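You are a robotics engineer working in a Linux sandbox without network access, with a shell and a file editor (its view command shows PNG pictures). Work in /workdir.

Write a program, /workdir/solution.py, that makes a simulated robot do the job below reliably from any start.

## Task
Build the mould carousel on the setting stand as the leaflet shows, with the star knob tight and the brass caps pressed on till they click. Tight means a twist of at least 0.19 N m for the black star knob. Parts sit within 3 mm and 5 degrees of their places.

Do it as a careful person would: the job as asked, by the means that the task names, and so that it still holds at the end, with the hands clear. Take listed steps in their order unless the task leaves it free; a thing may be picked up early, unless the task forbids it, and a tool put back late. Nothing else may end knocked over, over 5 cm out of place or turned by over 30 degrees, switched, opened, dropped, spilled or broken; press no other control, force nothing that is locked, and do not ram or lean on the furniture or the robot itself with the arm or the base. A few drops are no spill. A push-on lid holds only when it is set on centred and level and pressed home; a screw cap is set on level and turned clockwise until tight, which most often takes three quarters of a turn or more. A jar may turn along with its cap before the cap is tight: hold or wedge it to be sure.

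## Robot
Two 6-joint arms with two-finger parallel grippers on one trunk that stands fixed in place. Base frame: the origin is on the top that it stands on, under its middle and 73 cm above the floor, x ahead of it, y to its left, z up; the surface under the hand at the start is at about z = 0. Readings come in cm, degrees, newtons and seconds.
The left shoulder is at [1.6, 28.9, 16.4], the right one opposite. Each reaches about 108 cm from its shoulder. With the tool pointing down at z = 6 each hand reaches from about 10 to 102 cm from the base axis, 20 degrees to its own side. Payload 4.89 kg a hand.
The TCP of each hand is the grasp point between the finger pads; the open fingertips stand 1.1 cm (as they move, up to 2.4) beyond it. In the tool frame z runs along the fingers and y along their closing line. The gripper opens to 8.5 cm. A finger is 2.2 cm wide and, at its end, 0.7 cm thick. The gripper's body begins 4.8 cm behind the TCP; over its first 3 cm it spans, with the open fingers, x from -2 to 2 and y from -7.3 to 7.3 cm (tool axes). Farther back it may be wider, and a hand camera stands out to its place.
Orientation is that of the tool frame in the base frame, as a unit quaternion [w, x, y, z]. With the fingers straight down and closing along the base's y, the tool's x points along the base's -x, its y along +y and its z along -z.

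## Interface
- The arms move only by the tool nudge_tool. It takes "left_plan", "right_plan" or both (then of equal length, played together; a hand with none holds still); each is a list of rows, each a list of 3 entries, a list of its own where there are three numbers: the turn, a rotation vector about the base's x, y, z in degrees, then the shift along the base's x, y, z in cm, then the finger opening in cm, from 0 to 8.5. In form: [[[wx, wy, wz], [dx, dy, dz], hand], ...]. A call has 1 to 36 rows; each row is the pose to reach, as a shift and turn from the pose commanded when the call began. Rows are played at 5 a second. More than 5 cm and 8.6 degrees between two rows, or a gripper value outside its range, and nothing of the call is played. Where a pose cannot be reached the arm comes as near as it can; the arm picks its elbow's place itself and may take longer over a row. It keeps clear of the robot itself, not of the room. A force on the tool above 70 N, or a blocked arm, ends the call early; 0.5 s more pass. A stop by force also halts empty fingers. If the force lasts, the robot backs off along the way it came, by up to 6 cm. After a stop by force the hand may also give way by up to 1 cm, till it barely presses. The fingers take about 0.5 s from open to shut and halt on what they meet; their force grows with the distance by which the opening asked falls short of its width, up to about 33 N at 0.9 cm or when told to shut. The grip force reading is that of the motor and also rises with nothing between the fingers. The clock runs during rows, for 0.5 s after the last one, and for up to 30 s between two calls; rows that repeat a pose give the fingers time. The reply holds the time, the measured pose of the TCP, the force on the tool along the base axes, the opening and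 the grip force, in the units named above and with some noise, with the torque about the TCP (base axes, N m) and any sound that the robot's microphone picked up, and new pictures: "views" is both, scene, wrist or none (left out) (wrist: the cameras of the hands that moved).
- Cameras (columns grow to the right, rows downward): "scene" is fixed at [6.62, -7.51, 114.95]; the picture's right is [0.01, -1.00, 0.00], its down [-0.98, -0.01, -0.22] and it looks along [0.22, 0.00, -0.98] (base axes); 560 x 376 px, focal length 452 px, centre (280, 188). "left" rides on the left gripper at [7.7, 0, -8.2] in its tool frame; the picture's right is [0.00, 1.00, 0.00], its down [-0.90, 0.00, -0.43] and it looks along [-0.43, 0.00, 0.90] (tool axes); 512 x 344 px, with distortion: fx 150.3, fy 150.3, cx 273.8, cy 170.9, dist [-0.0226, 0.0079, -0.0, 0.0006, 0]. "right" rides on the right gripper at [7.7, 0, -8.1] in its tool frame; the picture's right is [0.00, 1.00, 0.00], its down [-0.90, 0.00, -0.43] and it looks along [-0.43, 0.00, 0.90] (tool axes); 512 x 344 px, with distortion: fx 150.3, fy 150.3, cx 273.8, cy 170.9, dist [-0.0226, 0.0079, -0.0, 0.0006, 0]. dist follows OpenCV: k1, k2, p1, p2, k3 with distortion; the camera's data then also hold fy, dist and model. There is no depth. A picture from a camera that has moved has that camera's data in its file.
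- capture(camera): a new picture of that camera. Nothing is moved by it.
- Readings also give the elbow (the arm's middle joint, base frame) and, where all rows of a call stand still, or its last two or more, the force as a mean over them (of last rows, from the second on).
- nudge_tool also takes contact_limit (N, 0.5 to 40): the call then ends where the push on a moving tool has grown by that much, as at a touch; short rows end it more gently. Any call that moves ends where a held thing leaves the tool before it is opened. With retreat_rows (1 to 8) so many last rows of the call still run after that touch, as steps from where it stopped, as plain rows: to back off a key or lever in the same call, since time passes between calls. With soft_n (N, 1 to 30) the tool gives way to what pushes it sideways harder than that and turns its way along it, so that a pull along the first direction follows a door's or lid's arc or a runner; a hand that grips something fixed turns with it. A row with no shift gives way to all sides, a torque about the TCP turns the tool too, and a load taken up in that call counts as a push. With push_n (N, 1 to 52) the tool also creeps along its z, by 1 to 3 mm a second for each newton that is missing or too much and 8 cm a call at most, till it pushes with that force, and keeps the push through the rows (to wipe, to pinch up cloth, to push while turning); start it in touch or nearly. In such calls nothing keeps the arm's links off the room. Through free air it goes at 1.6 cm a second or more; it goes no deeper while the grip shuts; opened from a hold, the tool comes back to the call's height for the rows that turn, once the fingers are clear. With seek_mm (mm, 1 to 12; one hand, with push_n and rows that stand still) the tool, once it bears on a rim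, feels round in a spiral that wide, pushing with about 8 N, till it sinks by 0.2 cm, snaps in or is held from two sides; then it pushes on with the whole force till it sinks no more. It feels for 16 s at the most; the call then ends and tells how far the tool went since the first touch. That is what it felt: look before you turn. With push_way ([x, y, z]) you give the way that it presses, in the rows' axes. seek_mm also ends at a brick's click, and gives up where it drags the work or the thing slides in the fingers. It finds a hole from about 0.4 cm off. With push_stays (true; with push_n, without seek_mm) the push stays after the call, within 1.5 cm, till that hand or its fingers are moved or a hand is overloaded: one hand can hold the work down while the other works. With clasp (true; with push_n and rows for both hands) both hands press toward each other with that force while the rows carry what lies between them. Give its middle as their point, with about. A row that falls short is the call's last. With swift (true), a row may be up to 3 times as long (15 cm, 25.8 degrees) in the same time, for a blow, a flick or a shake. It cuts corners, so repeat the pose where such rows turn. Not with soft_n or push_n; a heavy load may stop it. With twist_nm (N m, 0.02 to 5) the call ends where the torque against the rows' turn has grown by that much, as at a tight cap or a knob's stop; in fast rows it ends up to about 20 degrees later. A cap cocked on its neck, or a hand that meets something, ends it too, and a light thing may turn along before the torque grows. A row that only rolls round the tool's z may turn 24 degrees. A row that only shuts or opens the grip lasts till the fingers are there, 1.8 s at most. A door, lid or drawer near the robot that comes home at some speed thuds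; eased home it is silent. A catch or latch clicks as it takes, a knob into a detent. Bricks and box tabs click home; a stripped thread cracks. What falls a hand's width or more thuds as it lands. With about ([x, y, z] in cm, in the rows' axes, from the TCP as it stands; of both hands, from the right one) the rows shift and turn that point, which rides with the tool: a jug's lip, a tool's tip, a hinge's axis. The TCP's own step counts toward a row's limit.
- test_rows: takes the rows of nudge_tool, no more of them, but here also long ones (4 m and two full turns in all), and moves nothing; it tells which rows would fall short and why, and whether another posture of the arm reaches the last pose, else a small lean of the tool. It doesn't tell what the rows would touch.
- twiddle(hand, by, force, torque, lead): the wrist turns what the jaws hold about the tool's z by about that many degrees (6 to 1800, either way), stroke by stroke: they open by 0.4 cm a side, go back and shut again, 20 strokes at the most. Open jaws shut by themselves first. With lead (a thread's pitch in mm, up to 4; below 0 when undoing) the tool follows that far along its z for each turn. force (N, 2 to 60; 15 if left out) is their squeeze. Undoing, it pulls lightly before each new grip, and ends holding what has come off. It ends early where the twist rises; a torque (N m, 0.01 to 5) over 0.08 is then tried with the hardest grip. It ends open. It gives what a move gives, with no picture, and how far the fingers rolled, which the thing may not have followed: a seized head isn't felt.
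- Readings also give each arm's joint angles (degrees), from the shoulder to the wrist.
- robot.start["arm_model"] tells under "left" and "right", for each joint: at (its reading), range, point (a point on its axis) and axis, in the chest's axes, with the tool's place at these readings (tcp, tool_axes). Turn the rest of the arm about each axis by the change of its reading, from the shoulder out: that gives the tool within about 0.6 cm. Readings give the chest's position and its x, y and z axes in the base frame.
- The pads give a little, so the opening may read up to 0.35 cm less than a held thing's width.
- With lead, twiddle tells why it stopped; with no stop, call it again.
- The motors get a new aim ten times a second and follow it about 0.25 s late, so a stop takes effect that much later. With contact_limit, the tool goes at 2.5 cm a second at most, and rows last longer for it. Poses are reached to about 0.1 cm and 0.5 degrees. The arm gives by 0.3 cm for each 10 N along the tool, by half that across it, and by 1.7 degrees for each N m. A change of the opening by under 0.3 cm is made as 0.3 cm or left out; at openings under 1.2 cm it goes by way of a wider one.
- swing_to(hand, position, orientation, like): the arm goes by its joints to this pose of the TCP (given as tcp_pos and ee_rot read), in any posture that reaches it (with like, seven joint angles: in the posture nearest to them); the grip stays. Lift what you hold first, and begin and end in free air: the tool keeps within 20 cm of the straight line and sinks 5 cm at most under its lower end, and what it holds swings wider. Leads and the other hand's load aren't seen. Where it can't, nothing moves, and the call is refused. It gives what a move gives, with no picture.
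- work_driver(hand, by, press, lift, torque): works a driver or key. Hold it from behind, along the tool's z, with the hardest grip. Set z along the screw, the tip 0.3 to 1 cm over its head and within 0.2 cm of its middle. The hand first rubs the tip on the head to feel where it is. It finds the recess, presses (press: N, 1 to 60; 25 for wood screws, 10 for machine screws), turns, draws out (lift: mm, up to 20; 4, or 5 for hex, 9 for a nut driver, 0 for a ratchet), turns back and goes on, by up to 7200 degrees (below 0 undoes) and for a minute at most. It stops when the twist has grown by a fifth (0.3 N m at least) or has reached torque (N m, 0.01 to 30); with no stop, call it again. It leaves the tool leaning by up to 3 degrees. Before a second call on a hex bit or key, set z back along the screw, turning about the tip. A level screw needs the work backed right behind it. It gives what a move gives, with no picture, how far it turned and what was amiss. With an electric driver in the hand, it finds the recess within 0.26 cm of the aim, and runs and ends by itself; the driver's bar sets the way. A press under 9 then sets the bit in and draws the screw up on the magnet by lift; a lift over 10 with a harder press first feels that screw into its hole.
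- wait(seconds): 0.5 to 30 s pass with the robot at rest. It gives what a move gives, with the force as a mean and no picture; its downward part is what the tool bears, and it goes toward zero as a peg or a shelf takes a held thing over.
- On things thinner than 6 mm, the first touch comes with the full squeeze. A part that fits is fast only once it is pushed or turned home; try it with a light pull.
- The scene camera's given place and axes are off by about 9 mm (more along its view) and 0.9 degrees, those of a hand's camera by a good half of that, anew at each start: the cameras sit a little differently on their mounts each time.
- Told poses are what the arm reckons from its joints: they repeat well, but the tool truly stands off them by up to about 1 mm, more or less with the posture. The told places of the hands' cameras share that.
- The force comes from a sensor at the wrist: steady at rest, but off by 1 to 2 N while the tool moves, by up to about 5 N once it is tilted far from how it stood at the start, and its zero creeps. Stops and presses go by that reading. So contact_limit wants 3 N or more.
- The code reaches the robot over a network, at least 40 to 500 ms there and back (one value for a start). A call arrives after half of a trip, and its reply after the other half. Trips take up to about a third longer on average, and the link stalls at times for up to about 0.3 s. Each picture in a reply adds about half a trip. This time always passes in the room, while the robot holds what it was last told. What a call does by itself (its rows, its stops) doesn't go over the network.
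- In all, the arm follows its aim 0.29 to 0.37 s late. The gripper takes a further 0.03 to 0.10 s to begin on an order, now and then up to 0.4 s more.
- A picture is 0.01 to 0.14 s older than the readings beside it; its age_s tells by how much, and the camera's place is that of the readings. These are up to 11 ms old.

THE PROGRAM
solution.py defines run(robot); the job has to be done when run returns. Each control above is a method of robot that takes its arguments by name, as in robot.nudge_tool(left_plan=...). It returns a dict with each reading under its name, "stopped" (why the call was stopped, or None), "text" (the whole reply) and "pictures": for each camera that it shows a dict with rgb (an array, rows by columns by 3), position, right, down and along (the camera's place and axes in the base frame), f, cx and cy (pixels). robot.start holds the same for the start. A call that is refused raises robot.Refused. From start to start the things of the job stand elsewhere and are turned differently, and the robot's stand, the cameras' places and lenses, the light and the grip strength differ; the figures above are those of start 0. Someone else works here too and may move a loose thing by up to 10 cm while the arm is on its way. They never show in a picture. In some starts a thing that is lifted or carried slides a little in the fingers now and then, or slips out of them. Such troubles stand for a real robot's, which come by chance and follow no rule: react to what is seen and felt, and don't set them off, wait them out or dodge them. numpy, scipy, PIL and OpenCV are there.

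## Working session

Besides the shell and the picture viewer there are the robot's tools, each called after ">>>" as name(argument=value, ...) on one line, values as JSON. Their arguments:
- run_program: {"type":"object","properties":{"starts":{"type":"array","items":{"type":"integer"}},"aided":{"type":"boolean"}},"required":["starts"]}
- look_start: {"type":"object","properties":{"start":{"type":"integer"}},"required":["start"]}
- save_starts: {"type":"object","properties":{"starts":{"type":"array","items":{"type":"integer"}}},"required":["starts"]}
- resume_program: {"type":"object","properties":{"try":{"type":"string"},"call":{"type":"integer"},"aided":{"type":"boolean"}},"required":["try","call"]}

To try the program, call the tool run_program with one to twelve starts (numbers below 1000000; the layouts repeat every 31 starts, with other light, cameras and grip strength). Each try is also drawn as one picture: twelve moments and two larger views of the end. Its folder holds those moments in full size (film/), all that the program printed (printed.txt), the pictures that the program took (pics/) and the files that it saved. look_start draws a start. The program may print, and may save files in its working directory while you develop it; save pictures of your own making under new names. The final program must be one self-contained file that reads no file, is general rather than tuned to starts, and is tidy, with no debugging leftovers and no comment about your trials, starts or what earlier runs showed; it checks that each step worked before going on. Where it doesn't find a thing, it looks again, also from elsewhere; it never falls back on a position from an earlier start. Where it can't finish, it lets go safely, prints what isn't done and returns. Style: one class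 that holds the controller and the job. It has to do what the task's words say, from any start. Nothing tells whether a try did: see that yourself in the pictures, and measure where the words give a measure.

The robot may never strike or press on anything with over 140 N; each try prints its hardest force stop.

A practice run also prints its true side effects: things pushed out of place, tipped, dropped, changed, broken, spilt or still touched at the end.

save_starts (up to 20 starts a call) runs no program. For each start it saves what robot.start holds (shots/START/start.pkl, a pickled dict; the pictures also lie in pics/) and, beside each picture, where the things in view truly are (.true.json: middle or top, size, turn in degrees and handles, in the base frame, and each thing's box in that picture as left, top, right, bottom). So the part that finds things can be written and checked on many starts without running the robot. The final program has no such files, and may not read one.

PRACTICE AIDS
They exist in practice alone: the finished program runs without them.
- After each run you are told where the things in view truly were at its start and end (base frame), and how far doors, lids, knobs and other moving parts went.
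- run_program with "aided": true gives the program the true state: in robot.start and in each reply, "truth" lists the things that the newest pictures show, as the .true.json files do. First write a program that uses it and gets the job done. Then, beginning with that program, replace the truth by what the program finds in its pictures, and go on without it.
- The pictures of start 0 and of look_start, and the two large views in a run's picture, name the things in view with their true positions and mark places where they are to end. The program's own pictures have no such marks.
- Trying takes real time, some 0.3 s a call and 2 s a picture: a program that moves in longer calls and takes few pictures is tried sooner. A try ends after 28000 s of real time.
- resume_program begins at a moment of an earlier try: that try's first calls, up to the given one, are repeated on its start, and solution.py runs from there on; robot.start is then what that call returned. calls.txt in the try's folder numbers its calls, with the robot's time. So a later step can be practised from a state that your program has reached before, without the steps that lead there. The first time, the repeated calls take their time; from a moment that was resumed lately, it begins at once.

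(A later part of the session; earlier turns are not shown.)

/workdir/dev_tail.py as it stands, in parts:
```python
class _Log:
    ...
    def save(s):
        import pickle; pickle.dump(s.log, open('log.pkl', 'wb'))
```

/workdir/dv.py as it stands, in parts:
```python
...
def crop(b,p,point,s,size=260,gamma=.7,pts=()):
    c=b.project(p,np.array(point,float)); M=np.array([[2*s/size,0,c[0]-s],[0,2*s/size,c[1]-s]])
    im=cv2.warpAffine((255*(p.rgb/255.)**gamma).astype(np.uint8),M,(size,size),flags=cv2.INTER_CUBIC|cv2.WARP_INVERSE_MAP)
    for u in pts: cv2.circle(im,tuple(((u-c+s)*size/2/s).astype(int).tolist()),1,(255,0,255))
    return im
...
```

>>> run_program(starts=[146,147,148,149,150,151,153,154,155,156])

```text
start 146: the program ran to its end; ended at 2499 s after 979 calls; force stops 0; side effects: none; picture: runs/043_start146/film.png
truly, at the start (base frame, cm): bronze thrust collar middle [48.4, 6.8, 0.5], turned -12.0 degrees; carousel plate middle [38.9, 25.4, 3.5], turned -79.0 degrees; red spacer sleeve middle [57.8, 20.2, 1.5], turned -7.0 degrees; clamp washer middle [57.5, 39.4, 0.4], turned -88.0 degrees; blue seat ring middle [22.7, -8.1, 0.5], turned 106.0 degrees; nylon cup mould middle [41.3, 8.2, 2.3], turned 172.0 degrees; blue seat ring middle [59.8, -37.0, 0.5], turned -87.0 degrees; nylon cup mould middle [46.1, -4.3, 2.3], turned -49.0 degrees; blue seat ring middle [37.1, -18.1, 0.5], turned 98.0 degrees; nylon cup mould middle [35.5, -36.9, 2.3], turned -121.0 degrees; blue seat ring middle [45.1, -32.7, 0.5], turned 173.0 degrees; nylon cup mould middle [9.5, -26.2, 2.3], turned 76.0 degrees; blue seat ring middle [54.9, -47.2, 0.5], turned -32.0 degrees; nylon cup mould middle [36.2, -48.9, 2.3], turned -157.0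 degrees; brass mould cap middle [42.8, -24.1, 0.7], turned -77.0 degrees; brass mould cap middle [23.7, -41.2, 0.7], turned 9.0 degrees
truly, at the end (base frame, cm): carousel plate middle [35.7, -1.0, 8.5], turned -163.0 degrees; red spacer sleeve middle [35.8, -1.0, 10.1], turned 89.0 degrees; clamp washer middle [35.8, -1.0, 12.0], turned -121.0 degrees; blue seat ring middle [37.8, 5.3, 6.1], turned 123.0 degrees; nylon cup mould middle [37.8, 5.2, 8.8], turned 116.0 degrees; blue seat ring middle [30.4, 2.9, 6.1], turned -62.0 degrees; nylon cup mould middle [42.3, -1.1, 8.8], turned -44.0 degrees; blue seat ring middle [37.7, -7.3, 6.1], turned 112.0 degrees; nylon cup mould middle [37.7, -7.3, 8.8], turned -109.0 degrees; blue seat ring middle [42.3, -1.0, 6.1], turned -151.0 degrees; nylon cup mould middle [30.4, -4.8, 8.8], turned 86.0 degrees; blue seat ring middle [30.4, -4.8, 6.1], turned 20.0 degrees; nylon cup mould middle [30.4, 2.9, 8.8], turned -121.0 degrees; brass mould cap middle [42.3, -1.1, 11.8], turned -37.0 degrees; brass mould cap middle [30.4, -4.8, 11.8], turned 73.0 degrees; brass mould cap middle [37.7, -7.3, 11.8], turned 61.0 degrees
The carousel is built: the knob is tight and all five caps are pressed on.

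start 147: the program ran to its end; ended at 1674 s after 765 calls; force stops 0; side effects: none; picture: runs/043_start147/film.png
truly, at the start (base frame, cm): bronze thrust collar middle [44.3, -31.2, 0.5], turned -128.0 degrees; carousel plate middle [32.7, -13.3, 3.5], turned -83.0 degrees; red spacer sleeve middle [49.8, -8.7, 1.5], turned 149.0 degrees; clamp washer middle [57.6, -7.9, 0.4], turned 19.0 degrees; blue seat ring middle [25.8, -33.6, 0.5], turned -158.0 degrees; nylon cup mould middle [15.6, -70.8, 2.3], turned 11.0 degrees; blue seat ring middle [17.0, -58.0, 0.5], turned -123.0 degrees; nylon cup mould middle [45.4, -49.1, 2.3], turned 157.0 degrees; blue seat ring middle [49.0, -71.7, 0.5], turned 54.0 degrees; nylon cup mould middle [29.1, -51.8, 2.3], turned -178.0 degrees; blue seat ring middle [28.1, -76.2, 0.5], turned -63.0 degrees; nylon cup mould middle [17.7, -81.5, 2.3], turned -69.0 degrees; blue seat ring middle [57.6, -74.8, 0.5], turned -16.0 degrees; nylon cup mould middle [36.0, -79.8, 2.3], turned -74.0 degrees; brass mould cap middle [43.7, -81.4, 0.7], turned -118.0 degrees; brass mould cap middle [14.3, -51.0, 0.7], turned 54.0 degrees
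truly, at the end (base frame, cm): bronze thrust collar middle [35.8, -40.9, 4.5], turned -153.0 degrees; carousel plate middle [35.7, -41.0, 8.5], turned -162.0 degrees; red spacer sleeve middle [35.7, -41.0, 10.1], turned 168.0 degrees; clamp washer middle [35.7, -41.0, 12.0], turned -33.0 degrees; blue seat ring middle [30.4, -44.9, 6.1], turned -162.0 degrees; nylon cup mould middle [30.4, -37.1, 8.8], turned 93.0 degrees; blue seat ring middle [37.8, -47.3, 6.1], turned -36.0 degrees; nylon cup mould middle [42.3, -41.0, 8.8], turned 148.0 degrees; blue seat ring middle [30.4, -37.1, 6.1], turned 78.0 degrees; nylon cup mould middle [37.8, -47.2, 8.8], turned -161.0 degrees; blue seat ring middle [37.8, -34.7, 6.1], turned -53.0 degrees; nylon cup mould middle [37.8, -34.7, 8.8], turned 42.0 degrees; blue seat ring middle [42.4, -41.0, 6.1], turned -15.0 degrees; nylon cup mould middle [30.4, -44.8, 8.8], turned 1.0 degrees; brass mould cap middle [42.3, -41.0, 11.8], turned -81.0 degrees; brass mould cap middle [37.8, -47.2, 11.8], turned 65.0 degrees
The carousel is built: the knob is tight and all five caps are pressed on.

start 148: the program ran to its end; ended at 3088 s after 975 calls; force stops 0; side effects: none; picture: runs/043_start148/film.png
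truly, at the start (base frame, cm): bronze thrust collar middle [39.5, -13.7, 0.5], turned -8.0 degrees; carousel plate middle [14.4, -17.6, 3.5], turned 91.0 degrees; red spacer sleeve middle [26.1, -33.8, 1.5], turned -151.0 degrees; clamp washer middle [49.4, 0.3, 0.4], turned -17.0 degrees; blue seat ring middle [30.7, -61.3, 0.5], turned -176.0 degrees; nylon cup mould middle [18.5, -33.8, 2.3], turned -43.0 degrees; blue seat ring middle [13.1, -54.8, 0.5], turned 59.0 degrees; nylon cup mould middle [53.8, -76.9, 2.3], turned 14.0 degrees; blue seat ring middle [23.1, -45.6, 0.5], turned -160.0 degrees; nylon cup mould middle [40.2, -50.7, 2.3], turned 130.0 degrees; blue seat ring middle [28.9, -77.6, 0.5], turned 21.0 degrees; nylon cup mould middle [13.1, -82.7, 2.3], turned 62.0 degrees; blue seat ring middle [28.9, -85.9, 0.5], turned 168.0 degrees; nylon cup mould middle [44.8, -82.3, 2.3], turned -128.0 degrees; brass mould cap middle [32.9, -51.6, 0.7], turned -80.0 degrees; brass mould cap middle [15.3, -64.7, 0.7], turned 162.0 degrees
truly, at the end (base frame, cm): bronze thrust collar middle [35.7, -40.9, 4.5], turned -60.0 degrees; carousel plate middle [35.5, -20.7, 5.4], turned 17.0 degrees; clamp washer middle [49.4, 0.3, 0.4], turned -17.0 degrees; blue seat ring middle [30.7, -61.3, 0.5], turned -176.0 degrees; nylon cup mould middle [17.3, -34.2, 2.3], turned -45.0 degrees; blue seat ring middle [13.1, -54.8, 0.5], turned 59.0 degrees; nylon cup mould middle [53.8, -76.9, 2.3], turned 14.0 degrees; blue seat ring middle [32.0, -12.8, 0.5], turned -111.0 degrees; nylon cup mould middle [23.0, -69.7, 2.3], turned 80.0 degrees; blue seat ring middle [28.9, -77.6, 0.5], turned 21.0 degrees; nylon cup mould middle [13.1, -82.7, 2.3], turned 62.0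 degrees; blue seat ring middle [28.9, -85.9, 0.5], turned 168.0 degrees; nylon cup mould middle [44.8, -82.3, 2.3], turned -128.0 degrees; brass mould cap middle [40.9, -60.7, 0.7], turned -75.0 degrees; brass mould cap middle [15.3, -64.7, 0.7], turned 162.0 degrees; brass mould cap middle [48.6, -54.5, 0.7], turned 65.0 degrees
Stopped: no loose plate is to be seen. Not fitted: 1 x plate, 1 x sleeve, 1 x washer, 1 x knob, 5 x ring, 5 x cup, 5 x cap

start 149: the program ran to its end; ended at 2223 s after 908 calls; force stops 0; side effects: none; picture: runs/043_start149/film.png
truly, at the start (base frame, cm): bronze thrust collar middle [59.1, 29.8, 0.5], turned -8.0 degrees; carousel plate middle [33.3, 25.9, 3.5], turned -93.0 degrees; red spacer sleeve middle [47.8, 33.0, 1.5], turned 54.0 degrees; clamp washer middle [44.0, 9.3, 0.4], turned 135.0 degrees; blue seat ring middle [18.6, 5.3, 0.5], turned 86.0 degrees; nylon cup mould middle [21.2, -42.1, 2.3], turned -101.0 degrees; blue seat ring middle [33.2, -43.5, 0.5], turned -138.0 degrees; nylon cup mould middle [41.8, -35.9, 2.3], turned 180.0 degrees; blue seat ring middle [31.9, -11.8, 0.5], turned -60.0 degrees; nylon cup mould middle [29.4, -23.3, 2.3], turned 157.0 degrees; blue seat ring middle [20.4, -12.1, 0.5], turned 76.0 degrees; nylon cup mould middle [25.7, -30.6, 2.3], turned -15.0 degrees; blue seat ring middle [51.5, -31.2, 0.5], turned 37.0 degrees; nylon cup mould middle [48.3, -47.8, 2.3], turned -69.0 degrees; brass mould cap middle [45.9, 1.6, 0.7], turned -107.0 degrees; brass mould cap middle [47.8, -9.8, 0.7], turned -21.0 degrees
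truly, at the end (base frame, cm): carousel plate middle [35.7, -1.0, 8.5], turned -90.0 degrees; red spacer sleeve middle [35.7, -0.9, 10.1], turned -56.0 degrees; clamp washer middle [35.7, -1.0, 12.0], turned 146.0 degrees; blue seat ring middle [30.4, 2.9, 6.1], turned 3.0 degrees; nylon cup mould middle [30.3, -4.8, 8.8], turned 43.0 degrees; blue seat ring middle [30.4, -4.8, 6.1], turned -65.0 degrees; nylon cup mould middle [30.4, 3.0, 8.8], turned 168.0 degrees; blue seat ring middle [37.7, 5.3, 6.1], turned -145.0 degrees; nylon cup mould middle [42.3, -1.0, 8.8], turned -171.0 degrees; blue seat ring middle [42.3, -1.0, 6.1], turned 75.0 degrees; nylon cup mould middle [37.7, 5.3, 8.8], turned -32.0 degrees; blue seat ring middle [37.7, -7.2, 6.1], turned 29.0 degrees; nylon cup mould middle [37.7, -7.3, 8.8], turned 136.0 degrees; brass mould cap middle [30.4, 2.9, 11.8], turned -78.0 degrees; brass mould cap middle [37.8, 5.3, 11.8], turned 52.0 degrees; brass mould cap middle [42.3, -1.0, 11.8], turned -37.0 degrees
The carousel is built: the knob is tight and all five caps are pressed on.

start 150: the program ran to its end; ended at 1881 s after 821 calls; force stops 0; side effects: none; picture: runs/043_start150/film.png
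truly, at the start (base frame, cm): bronze thrust collar middle [44.2, 8.9, 0.5], turned 138.0 degrees; carousel plate middle [37.0, 26.7, 3.5], turned 4.0 degrees; red spacer sleeve middle [52.2, 32.4, 1.5], turned -109.0 degrees; clamp washer middle [58.8, 32.8, 0.4], turned -141.0 degrees; blue seat ring middle [37.5, -21.2, 0.5], turned -132.0 degrees; nylon cup mould middle [44.4, -47.1, 2.3], turned -46.0 degrees; blue seat ring middle [48.5, -20.9, 0.5], turned 56.0 degrees; nylon cup mould middle [27.0, 7.0, 2.3], turned -94.0 degrees; blue seat ring middle [32.6, -37.3, 0.5], turned 46.0 degrees; nylon cup mould middle [27.7, -17.1, 2.3], turned 63.0 degrees; blue seat ring middle [19.1, -44.1, 0.5], turned -49.0 degrees; nylon cup mould middle [42.4, -34.4, 2.3], turned 139.0 degrees; blue seat ring middle [33.1, -47.0, 0.5], turned 137.0 degrees; nylon cup mould middle [13.5, -23.4, 2.3], turned -139.0 degrees; brass mould cap middle [35.2, -9.4, 0.7], turned 44.0 degrees; brass mould cap middle [46.7, -14.0, 0.7], turned -107.0 degrees
truly, at the end (base frame, cm): carousel plate middle [35.7, -1.0, 8.5], turned -20.0 degrees; red spacer sleeve middle [35.7, -1.0, 10.1], turned -121.0 degrees; clamp washer middle [35.7, -0.9, 12.0], turned -145.0 degrees; blue seat ring middle [30.6, 3.1, 6.1], turned -119.0 degrees; nylon cup mould middle [30.2, -4.7, 8.8], turned 13.0 degrees; blue seat ring middle [42.4, -1.2, 6.1], turned 53.0 degrees; nylon cup mould middle [42.4, -1.2, 8.8], turned -103.0 degrees; blue seat ring middle [38.0, 5.2, 6.1], turned 34.0 degrees; nylon cup mould middle [30.5, 3.1, 8.8], turned 39.0 degrees; blue seat ring middle [30.3, -4.7, 6.1], turned 138.0 degrees; nylon cup mould middle [38.0, 5.2, 8.8], turned -162.0 degrees; blue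 seat ring middle [37.6, -7.3, 6.1], turned 126.0 degrees; nylon cup mould middle [37.5, -7.3, 8.8], turned -45.0 degrees; brass mould cap middle [38.0, 5.2, 11.8], turned -178.0 degrees; brass mould cap middle [37.5, -7.3, 11.8], turned -98.0 degrees; brass mould cap middle [30.5, 3.1, 11.8], turned -123.0 degrees
The carousel is built: the knob is tight and all five caps are pressed on.

start 151: the program ran to its end; ended at 2338 s after 878 calls; force stops 0; side effects: none; picture: runs/043_start151/film.png
truly, at the start (base frame, cm): bronze thrust collar middle [50.2, 12.2, 0.5], turned -87.0 degrees; carousel plate middle [34.2, 24.3, 3.5], turned 106.0 degrees; red spacer sleeve middle [49.7, 29.1, 1.5], turned 30.0 degrees; clamp washer middle [63.4, 29.4, 0.4], turned 117.0 degrees; blue seat ring middle [46.6, -7.4, 0.5], turned 70.0 degrees; nylon cup mould middle [18.9, -37.1, 2.3], turned 83.0 degrees; blue seat ring middle [12.1, -10.5, 0.5], turned -126.0 degrees; nylon cup mould middle [16.2, 0.2, 2.3], turned 171.0 degrees; blue seat ring middle [39.0, -37.4, 0.5], turned 127.0 degrees; nylon cup mould middle [47.7, -39.5, 2.3], turned 160.0 degrees; blue seat ring middle [34.1, -12.1, 0.5], turned -94.0 degrees; nylon cup mould middle [55.4, -33.2, 2.3], turned 43.0 degrees; blue seat ring middle [30.2, -49.3, 0.5], turned 37.0 degrees; nylon cup mould middle [26.4, -16.2, 2.3], turned -56.0 degrees; brass mould cap middle [27.4, -32.9, 0.7], turned 171.0 degrees; brass mould cap middle [40.6, -27.5, 0.7], turned -94.0 degrees
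truly, at the end (base frame, cm): carousel plate middle [35.7, -1.0, 8.5], turned 126.0 degrees; red spacer sleeve middle [35.7, -1.0, 10.1], turned -99.0 degrees; clamp washer middle [35.7, -1.0, 12.0], turned 114.0 degrees; blue seat ring middle [37.8, 5.3, 6.1], turned -18.0 degrees; nylon cup mould middle [30.4, -4.8, 8.8], turned -114.0 degrees; blue seat ring middle [37.7, -7.3, 6.1], turned 26.0 degrees; nylon cup mould middle [30.4, 2.9, 8.8], turned 25.0 degrees; blue seat ring middle [30.4, 2.9, 6.1], turned 141.0 degrees; nylon cup mould middle [37.8, 5.3, 8.8], turned -91.0 degrees; blue seat ring middle [42.3, -1.0, 6.1], turned -146.0 degrees; nylon cup mould middle [42.3, -1.0, 8.8], turned 79.0 degrees; blue seat ring middle [30.4, -4.8, 6.1], turned 96.0 degrees; nylon cup mould middle [37.7, -7.2, 8.8], turned -86.0 degrees; brass mould cap middle [37.7, 5.3, 11.8], turned 159.0 degrees; brass mould cap middle [30.4, 2.9, 11.8], turned -79.0 degrees; brass mould cap middle [42.3, -1.0, 11.8], turned -109.0 degrees
The carousel is built: the knob is tight and all five caps are pressed on.

start 153: the program ran to its end; ended at 1719 s after 728 calls; force stops 0; side effects: none; picture: runs/043_start153/film.png
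truly, at the start (base frame, cm): bronze thrust collar middle [41.3, 17.9, 0.5], turned -71.0 degrees; carousel plate middle [24.1, 13.9, 3.5], turned -87.0 degrees; red spacer sleeve middle [44.5, 31.9, 1.5], turned 83.0 degrees; clamp washer middle [59.3, 31.6, 0.4], turned 82.0 degrees; blue seat ring middle [43.9, 7.7, 0.5], turned -155.0 degrees; nylon cup mould middle [37.1, -17.1, 2.3], turned -92.0 degrees; blue seat ring middle [28.3, -24.5, 0.5], turned 102.0 degrees; nylon cup mould middle [21.3, -14.0, 2.3], turned -88.0 degrees; blue seat ring middle [17.0, -26.7, 0.5], turned -88.0 degrees; nylon cup mould middle [38.0, -33.1, 2.3], turned -80.0 degrees; blue seat ring middle [20.3, -46.6, 0.5], turned 50.0 degrees; nylon cup mould middle [60.3, -32.0, 2.3], turned 26.0 degrees; blue seat ring middle [23.5, -37.3, 0.5], turned 176.0 degrees; nylon cup mould middle [50.1, -44.6, 2.3], turned -96.0 degrees; brass mould cap middle [35.3, -10.2, 0.7], turned -71.0 degrees; brass mould cap middle [21.7, -0.8, 0.7], turned -142.0 degrees
truly, at the end (base frame, cm): carousel plate middle [35.7, -1.0, 8.5], turned -91.0 degrees; red spacer sleeve middle [35.7, -1.0, 10.1], turned 8.0 degrees; clamp washer middle [35.7, -1.0, 12.0], turned 167.0 degrees; blue seat ring middle [30.4, 2.9, 6.1], turned -32.0 degrees; nylon cup mould middle [37.8, 5.3, 8.8], turned -120.0 degrees; blue seat ring middle [42.3, -1.0, 6.1], turned 131.0 degrees; nylon cup mould middle [42.3, -1.1, 8.8], turned -63.0 degrees; blue seat ring middle [30.3, -4.8, 6.1], turned 104.0 degrees; nylon cup mould middle [30.4, 2.9, 8.8], turned -126.0 degrees; blue seat ring middle [37.7, -7.3, 6.1], turned 146.0 degrees; nylon cup mould middle [30.4, -4.8, 8.8], turned 64.0 degrees; blue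 seat ring middle [37.8, 5.3, 6.1], turned -149.0 degrees; nylon cup mould middle [37.7, -7.3, 8.8], turned 33.0 degrees; brass mould cap middle [37.8, 5.3, 11.8], turned -107.0 degrees; brass mould cap middle [30.3, -4.8, 11.8], turned -154.0 degrees; brass mould cap middle [30.4, 3.0, 11.8], turned 82.0 degrees
The carousel is built: the knob is tight and all five caps are pressed on.

start 154: the program ran to its end; ended at 2616 s after 906 calls; force stops 0; side effects: none; picture: runs/043_start154/film.png
truly, at the start (base frame, cm): bronze thrust collar middle [49.4, 7.6, 0.5], turned -110.0 degrees; carousel plate middle [37.9, 24.1, 3.5], turned -90.0 degrees; red spacer sleeve middle [62.5, 30.2, 1.5], turned -49.0 degrees; clamp washer middle [55.9, 22.7, 0.4], turned -94.0 degrees; blue seat ring middle [22.8, 1.3, 0.5], turned 127.0 degrees; nylon cup mould middle [18.9, 11.9, 2.3], turned -87.0 degrees; blue seat ring middle [22.7, -8.5, 0.5], turned -7.0 degrees; nylon cup mould middle [32.2, -18.0, 2.3], turned -171.0 degrees; blue seat ring middle [12.7, -6.4, 0.5], turned 60.0 degrees; nylon cup mould middle [31.1, -28.5, 2.3], turned -113.0 degrees; blue seat ring middle [21.4, -31.9, 0.5], turned 87.0 degrees; nylon cup mould middle [36.5, -37.5, 2.3], turned -87.0 degrees; blue seat ring middle [58.4, -38.9, 0.5], turned 126.0 degrees; nylon cup mould middle [42.5, -46.5, 2.3], turned 26.0 degrees; brass mould cap middle [43.6, -19.6, 0.7], turned 78.0 degrees; brass mould cap middle [48.5, -24.3, 0.7], turned 14.0 degrees
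truly, at the end (base frame, cm): bronze thrust collar middle [35.7, -1.0, 4.5], turned 44.0 degrees; carousel plate middle [46.5, 9.3, 4.2], turned -97.0 degrees; red spacer sleeve middle [62.5, 30.2, 1.5], turned -49.0 degrees; clamp washer middle [55.9, 22.7, 0.4], turned -94.0 degrees; blue seat ring middle [16.9, 3.3, 0.5], turned -78.0 degrees; nylon cup mould middle [18.9, 11.9, 2.3], turned -87.0 degrees; blue seat ring middle [22.7, -8.5, 0.5], turned -7.0 degrees; nylon cup mould middle [32.2, -18.0, 2.3], turned -171.0 degrees; blue seat ring middle [12.7, -6.4, 0.5], turned 60.0 degrees; nylon cup mould middle [31.1, -28.5, 2.3], turned -113.0 degrees; blue seat ring middle [21.4, -31.9, 0.5], turned 87.0 degrees; nylon cup mould middle [36.5, -37.5, 2.3], turned -87.0 degrees; blue seat ring middle [58.4, -38.9, 0.5], turned 126.0 degrees; nylon cup mould middle [42.5, -46.5, 2.3], turned 26.0 degrees; brass mould cap middle [43.6, -19.6, 0.7], turned 78.0 degrees; brass mould cap middle [48.5, -24.3, 0.7], turned 14.0 degrees
Stopped: no loose plate is to be seen. Not fitted: 1 x plate, 1 x sleeve, 1 x washer, 1 x knob, 5 x ring, 5 x cup, 5 x cap

start 155: the program ran to its end; ended at 1831 s after 694 calls; force stops 0; side effects: none; picture: runs/043_start155/film.png
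truly, at the start (base frame, cm): bronze thrust collar middle [49.4, 27.8, 0.5], turned 98.0 degrees; carousel plate middle [32.2, 20.5, 3.5], turned 180.0 degrees; red spacer sleeve middle [29.0, 7.4, 1.5], turned -177.0 degrees; clamp washer middle [50.1, 34.3, 0.4], turned -82.0 degrees; blue seat ring middle [22.1, 5.1, 0.5], turned 139.0 degrees; nylon cup mould middle [37.0, -10.2, 2.3], turned 57.0 degrees; blue seat ring middle [32.0, -25.7, 0.5], turned 166.0 degrees; nylon cup mould middle [48.5, -32.9, 2.3], turned 108.0 degrees; blue seat ring middle [22.0, -34.2, 0.5], turned -157.0 degrees; nylon cup mould middle [24.7, -3.3, 2.3], turned 98.0 degrees; blue seat ring middle [20.5, -44.1, 0.5], turned 29.0 degrees; nylon cup mould middle [8.0, -23.2, 2.3], turned -51.0 degrees; blue seat ring middle [22.3, -13.3, 0.5], turned -69.0 degrees; nylon cup mould middle [42.0, -46.8, 2.3], turned -167.0 degrees; brass mould cap middle [38.7, -18.8, 0.7], turned 174.0 degrees; brass mould cap middle [57.2, -36.5, 0.7], turned -55.0 degrees
truly, at the end (base frame, cm): carousel plate middle [35.7, -1.0, 8.5], turned -162.0 degrees; red spacer sleeve middle [35.7, -0.9, 10.1], turned -2.0 degrees; clamp washer middle [35.7, -0.9, 12.0], turned -155.0 degrees; blue seat ring middle [37.8, 5.3, 6.1], turned 119.0 degrees; nylon cup mould middle [42.3, -1.0, 8.8], turned 55.0 degrees; blue seat ring middle [42.3, -1.0, 6.1], turned -178.0 degrees; nylon cup mould middle [37.8, 5.3, 8.8], turned 81.0 degrees; blue seat ring middle [30.4, 3.0, 6.1], turned -51.0 degrees; nylon cup mould middle [30.4, 3.0, 8.8], turned -64.0 degrees; blue seat ring middle [37.7, -7.3, 6.1], turned 166.0 degrees; nylon cup mould middle [37.7, -7.3, 8.8], turned -10.0 degrees; blue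 seat ring middle [30.4, -4.8, 6.1], turned -53.0 degrees; nylon cup mould middle [30.3, -4.9, 8.8], turned -104.0 degrees; brass mould cap middle [37.8, 5.3, 11.8], turned 155.0 degrees; brass mould cap middle [37.7, -7.3, 11.8], turned -69.0 degrees; brass mould cap middle [42.3, -1.0, 11.8], turned -114.0 degrees
The carousel is built: the knob is tight and all five caps are pressed on.

start 156: the program ran to its end; ended at 1534 s after 669 calls; force stops 0; side effects: none; picture: runs/043_start156/film.png
truly, at the start (base frame, cm): bronze thrust collar middle [55.9, 34.8, 0.5], turned -41.0 degrees; carousel plate middle [20.3, 19.4, 3.5], turned 45.0 degrees; red spacer sleeve middle [45.3, 6.0, 1.5], turned 112.0 degrees; clamp washer middle [44.7, 30.7, 0.4], turned -179.0 degrees; blue seat ring middle [11.2, -16.7, 0.5], turned 61.0 degrees; nylon cup mould middle [30.7, -13.0, 2.3], turned -117.0 degrees; blue seat ring middle [22.8, 0.1, 0.5], turned -74.0 degrees; nylon cup mould middle [36.1, -28.5, 2.3], turned -53.0 degrees; blue seat ring middle [25.5, -34.8, 0.5], turned -87.0 degrees; nylon cup mould middle [21.5, -11.6, 2.3], turned 16.0 degrees; blue seat ring middle [49.9, -39.3, 0.5], turned -177.0 degrees; nylon cup mould middle [43.6, -27.4, 2.3], turned 10.0 degrees; blue seat ring middle [18.3, -32.5, 0.5], turned 88.0 degrees; nylon cup mould middle [38.3, -45.3, 2.3], turned 179.0 degrees; brass mould cap middle [55.4, -43.3, 0.7], turned 90.0 degrees; brass mould cap middle [59.8, -22.4, 0.7], turned -176.0 degrees
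truly, at the end (base frame, cm): carousel plate middle [35.7, -1.0, 8.5], turned -18.0 degrees; red spacer sleeve middle [35.7, -1.0, 10.1], turned 102.0 degrees; clamp washer middle [35.7, -1.0, 12.0], turned 159.0 degrees; blue seat ring middle [30.4, -4.9, 6.1], turned 92.0 degrees; nylon cup mould middle [37.8, 5.3, 8.8], turned -128.0 degrees; blue seat ring middle [42.3, -1.0, 6.1], turned 125.0 degrees; nylon cup mould middle [37.7, -7.3, 8.8], turned 25.0 degrees; blue seat ring middle [37.8, -7.3, 6.1], turned -56.0 degrees; nylon cup mould middle [30.4, -4.8, 8.8], turned 177.0 degrees; blue seat ring middle [37.8, 5.3, 6.1], turned -164.0 degrees; nylon cup mould middle [42.3, -1.0, 8.8], turned 48.0 degrees; blue seat ring middle [30.4, 2.9, 6.1], turned 123.0 degrees; nylon cup mould middle [30.4, 2.9, 8.8], turned -159.0 degrees; brass mould cap middle [30.4, -4.8, 11.8], turned -172.0 degrees; brass mould cap middle [30.4, 2.9, 11.8], turned 132.0 degrees; brass mould cap middle [37.7, -7.3, 11.8], turned -11.0 degrees
The carousel is built: the knob is tight and all five caps are pressed on.
```

```bash
cd /workdir && python3 sm.py 043 | grep -v PRINT | cut -c1-170 | grep -v '^  step[0-9]*: #[0-9]* STAGED [a-z]* r[0-9]* z[0-9]*;$'; python3 sm.py 043 | grep -c 'STAGED plate'; python3 sm.py 043 | grep -o 'STAGED [a-z]*' | wc -l
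python3 - <<'EOF'
from PIL import Image
a=[Image.open(f'/workdir/runs/043_start{s}/film.png').crop((0,600,1280,1000)) for s in (148,154)]
im=Image.new('RGB',(1280,800)); im.paste(a[0],(0,0)); im.paste(a[1],(0,400)); im.save('/workdir/tmp/a.png')
EOF
```

```text
043_start146 step 20 calls 979 seeks 3 slips 
  step1: #120 STAGED plate r7 z15; #174 no loose plate;* #241 plate moved;** #310 shove 39,12,0; #372 no loose plate; #420 plate moved;
043_start147 step 20 calls 765 seeks 1 slips 
  step0: #40 collar moved;
043_start148 step 1 calls 975 seeks 0 slips 
  step1: #154 STAGED plate r7 z16; #203 no loose plate;******* #505 no room to take plate; #558 no loose plate;*********
043_start149 step 20 calls 908 seeks 10 slips cup#760:0.3 
  step9: #381 no loose ring;** #428 ring moved; #483 shove 47,-8,0; #511 no loose ring; #549 ring does not slide on;
043_start150 step 20 calls 821 seeks 2 slips 
  step3: #167 fingers did not close on washer;*
  step9: #447 shove 34,-11,0; #473 STAGED ring r10 z15;
  step18: #704 no room to take cap; #725 STAGED cap r28 z9;
043_start151 step 20 calls 878 seeks 2 slips 
  step3: #176 fingers did not close on washer; #207 STAGED washer r33 z8;
  step14: #616 no room to take cup;** #642 no loose cup; #644 no room to take cup;* #705 STAGED cup r16 z9;
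043_start153 step 20 calls 728 seeks 6 slips 
  step1: #65 ring moved;
  step2: #106 DROP; #125 STAGED sleeve r22 z11;
  step3: #160 fingers did not close on washer;
  step14: #554 DROP;
043_start154 step 1 calls 906 seeks 0 slips 
  step1: #126 STAGED plate r3 z16; #187 no loose plate;************* #727 plate moved; #733 no loose plate;***
043_start155 step 20 calls 694 seeks 2 slips 
  step0: #39 collar moved; #53 STAGED collar r28 z7;
043_start156 step 20 calls 669 seeks 4 slips 
  step0: #39 collar moved; #55 fingers did not close on collar;
  step9: #384 DROP;
  step14: #512 shove 27,-8,0;
4
55
```

View /workdir/tmp/a.png

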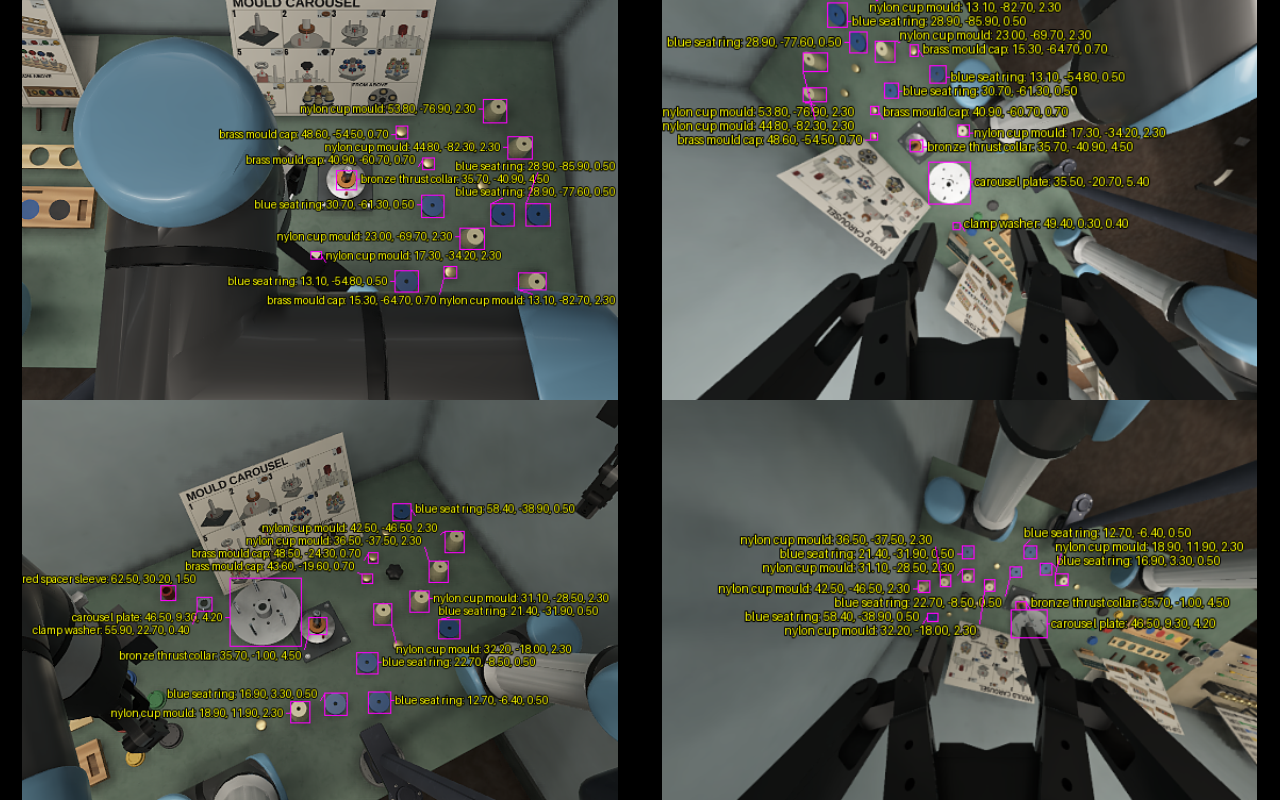

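```bash
cd /workdir && python3 lg.py 043_start150 a 160:185 | cut -c1-130 | head -32; python3 lg.py 043_start153 a 154:172 | cut -c1-130; python3 lg.py 043_start151 a 170:186 | cut -c1-130
```

```text
160 396s r nudg 13 {} [58.6  32.72  6.71] [ 0.  -0.4 -0.2] [0.07 0.02 0.03] 5.35 
162 398s r nudg 2 {} [58.59 32.6   6.86] [ 0.3 -0.2 -0.7] [0.05 0.03 0.02] 5.41 
163 399s r nudg 2 {} [58.46 32.56  6.85] [ 0.3  0.4 -0.5] [-0.03  0.04  0.  ] 5.41 
164 404s r nudg 20 {'contact_limit': 5} [58.49 32.54  2.64] [-0.1 -0.3  0.3] [0.06 0.   0.02] 5.35 
165 406s r nudg 2 {} [58.53 32.58  3.06] [0.1 0.2 5.9] [-0.03 -0.03 -0.02] 2.51 
166 408s r nudg 2 {} [58.51 32.56  3.07] [ 0.5  0.2 -0.3] [-0.02  0.08  0.  ] 5.35 
167 409s r nudg 3 {} [58.44 32.54  6.77] [ 0.1 -0.2 -0.1] [0.03 0.03 0.01] 5.35 
  n SETBACK the fingers did not close on the washer
168 417s r nudg 32 {} [ 13.51 -28.52  68.44] [ 0.4  0.5 -0.3] [-0.06  0.04  0.  ] 5.35 
169 421s l nudg 20 {} [55.96 32.22 25.15] [-0.4  0.7  0.2] [-0.13 -0.06  0.  ] 8.51 
170 424s l nudg 7 {} [53.62 32.7   9.33] [-0.4  0.7  0.1] [-0.12 -0.07 -0.01] 8.51 
172 429s l nudg 17 {} [58.55 27.7   9.29] [-0.3  0.7  0. ] [-0.13 -0.05  0.  ] 8.51 
174 434s l nudg 21 {} [53.69 32.69  9.25] [0.  0.1 0. ] [-0.05 -0.03  0.  ] 8.51 
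  n examined washer [58.97 33.1   0.  ] -0.0 0 3 3 [2.86 1.25]
176 441s l nudg 23 {} [13.44 28.64 68.5 ] [-0.2  0.4  0.3] [-0.07 -0.03  0.  ] 8.51 
177 446s r nudg 20 {} [49.86  8.99 40.09] [-0.1  0.1  0.3] [ 0.01 -0.03  0.  ] 5.35 
178 450s r nudg 13 {} [58.88 32.98  6.76] [-0.5  0.1 -0.2] [ 0.   -0.07  0.  ] 5.35 
180 455s r nudg 20 {'contact_limit': 5} [58.84 32.96  2.74] [-0.4 -0.3  0.1] [ 0.04 -0.05  0.  ] 5.35 
181 457s r nudg 2 {} [58.87 33.01  3.06] [-0.6 -2.   6.8] [0.12 0.15 0.07] 2.48 
182 459s r nudg 2 {} [58.86 33.    3.06] [ 0.3 -0.3  0.2] [0.02 0.05 0.03] 5.35 
183 460s r nudg 3 {} [58.88 32.99  6.83] [ 0.2  0.2 -0.1] [-0.01  0.04  0.02] 5.35 
  n SETBACK the fingers did not close on the washer
184 468s r nudg 33 {} [ 13.53 -28.57  68.44] [-0.6  0.9  0.1] [-0.12 -0.08  0.02] 5.35 
185 473s l nudg 20 {} [56.1  32.7  17.88] [-0.2  0.8  0.4] [-0.13 -0.06  0.01] 8.51 
154 392s r nudg 32 {} [59.21 31.34  6.81] [-1.4  1.   0.6] [-0.16 -0.15 -0.08] 5.48 
156 394s r nudg 2 {} [59.17 31.46  6.81] [-1.1  0.7  0.8] [-0.13 -0.1  -0.08] 5.48 
157 399s r nudg 20 {'contact_limit': 5} [59.16 31.48  2.67] [-1.5  0.6  1.1] [-0.14 -0.15 -0.07] 5.48 
158 401s r nudg 2 {} [59.2  31.57  3.27] [-1.6  0.7  2.3] [-0.09 -0.13 -0.07] 2.48  2 : the held thing left the tool
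159 403s r nudg 2 {} [59.2  31.57  3.27] [-1.2  0.5  0.7] [-0.12 -0.12 -0.07] 5.4 
160 404s r nudg 3 {} [59.18 31.55  7.39] [-0.7  0.5  0.1] [-0.09 -0.07 -0.07] 5.4 
  n SETBACK the fingers did not close on the washer
161 412s r nudg 32 {} [ 13.51 -28.56  68.46] [0.3 0.1 0. ] [-0.01  0.05  0.01] 5.4 
162 417s l nudg 22 {} [52.19 24.55  9.28] [-0.9  0.1  0. ] [ 0.   -0.11  0.01] 4.36 
164 421s l nudg 12 {} [52.2  24.56  9.31] [-0.6  0.3 -0.2] [-0.04 -0.08  0.  ] 4.36 
166 426s l nudg 20 {} [49.55 31.31  9.34] [-0.6 -0.4  0. ] [ 0.06 -0.08  0.  ] 4.36 
167 427s l nudg 2 {} [49.28 31.6   9.23] [-0.6  0.3 -0.2] [-0.03 -0.08  0.  ] 4.36 
  n examined washer [60.1  30.91  0.  ] -0.0 0 3 3 [2.62 1.14]
169 435s l nudg 22 {} [13.41 28.55 68.46] [-0.4 -0.1 -0.1] [ 0.01 -0.05  0.  ] 4.36 
170 442s r nudg 30 {} [59.88 30.88  6.76] [-1.4  0.3  0.6] [-0.05 -0.17 -0.01] 5.4 
172 444s r nudg 2 {} [59.89 31.08  6.83] [-1.2  0.3  0.6] [-0.06 -0.15 -0.03] 5.4 
170 471s r nudg 14 {} [63.14 29.4   6.79] [-1.8 -0.7 -1.3] [ 0.04 -0.28  0.02] 5.42 
172 474s r nudg 2 {} [62.92 29.37  6.8 ] [-1.5 -0.4 -0.9] [ 0.   -0.23  0.01] 5.42 
173 479s r nudg 20 {'contact_limit': 5} [62.91 29.36  2.73] [-2.   0.   0.2] [-0.06 -0.22  0.  ] 5.42 
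174 481s r nudg 2 {} [62.94 29.41  3.29] [-2.8 -1.4  6.9] [ 0.04 -0.34  0.01] 2.55 
175 483s r nudg 2 {} [62.93 29.42  3.32] [-1.8 -0.3 -1.2] [ 0.  -0.3  0. ] 5.42 
176 485s r nudg 3 {} [62.92 29.37  6.9 ] [-1.4 -0.6 -0.9] [ 0.03 -0.22  0.02] 5.42 
  n SETBACK the fingers did not close on the washer
177 493s r nudg 31 {} [ 13.43 -28.62  68.39] [0.1 0.2 0.5] [0.   0.01 0.02] 5.42 
178 498s l nudg 20 {} [60.8  26.43 21.27] [0.  0.  0.7] [ 0.02 -0.02 -0.02] 8.5 
179 500s l nudg 5 {} [59.72 25.89  9.3 ] [ 0.6  0.5 -0.3] [-0.05  0.09 -0.03] 8.5 
181 504s l nudg 9 {} [59.67 25.86  9.26] [ 0.2 -0.2 -0.1] [ 0.04  0.05 -0.03] 8.5 
183 510s l nudg 23 {} [53.49 29.24  9.52] [ 0.6 -0.2 -0.6] [ 0.05  0.09 -0.02] 8.5 
184 512s l nudg 2 {} [53.19 29.43  9.27] [ 0.9 -0.9 -0.1] [ 0.14  0.12 -0.02] 8.5 
  n examined washer [63.98 29.61  0.  ] -0.0 0 3 3 [2.35 0.99]
186 520s l nudg 23 {} [13.51 28.63 68.44] [ 1.  -0.3 -0.5] [ 0.06  0.1  -0.02] 8.5 
```

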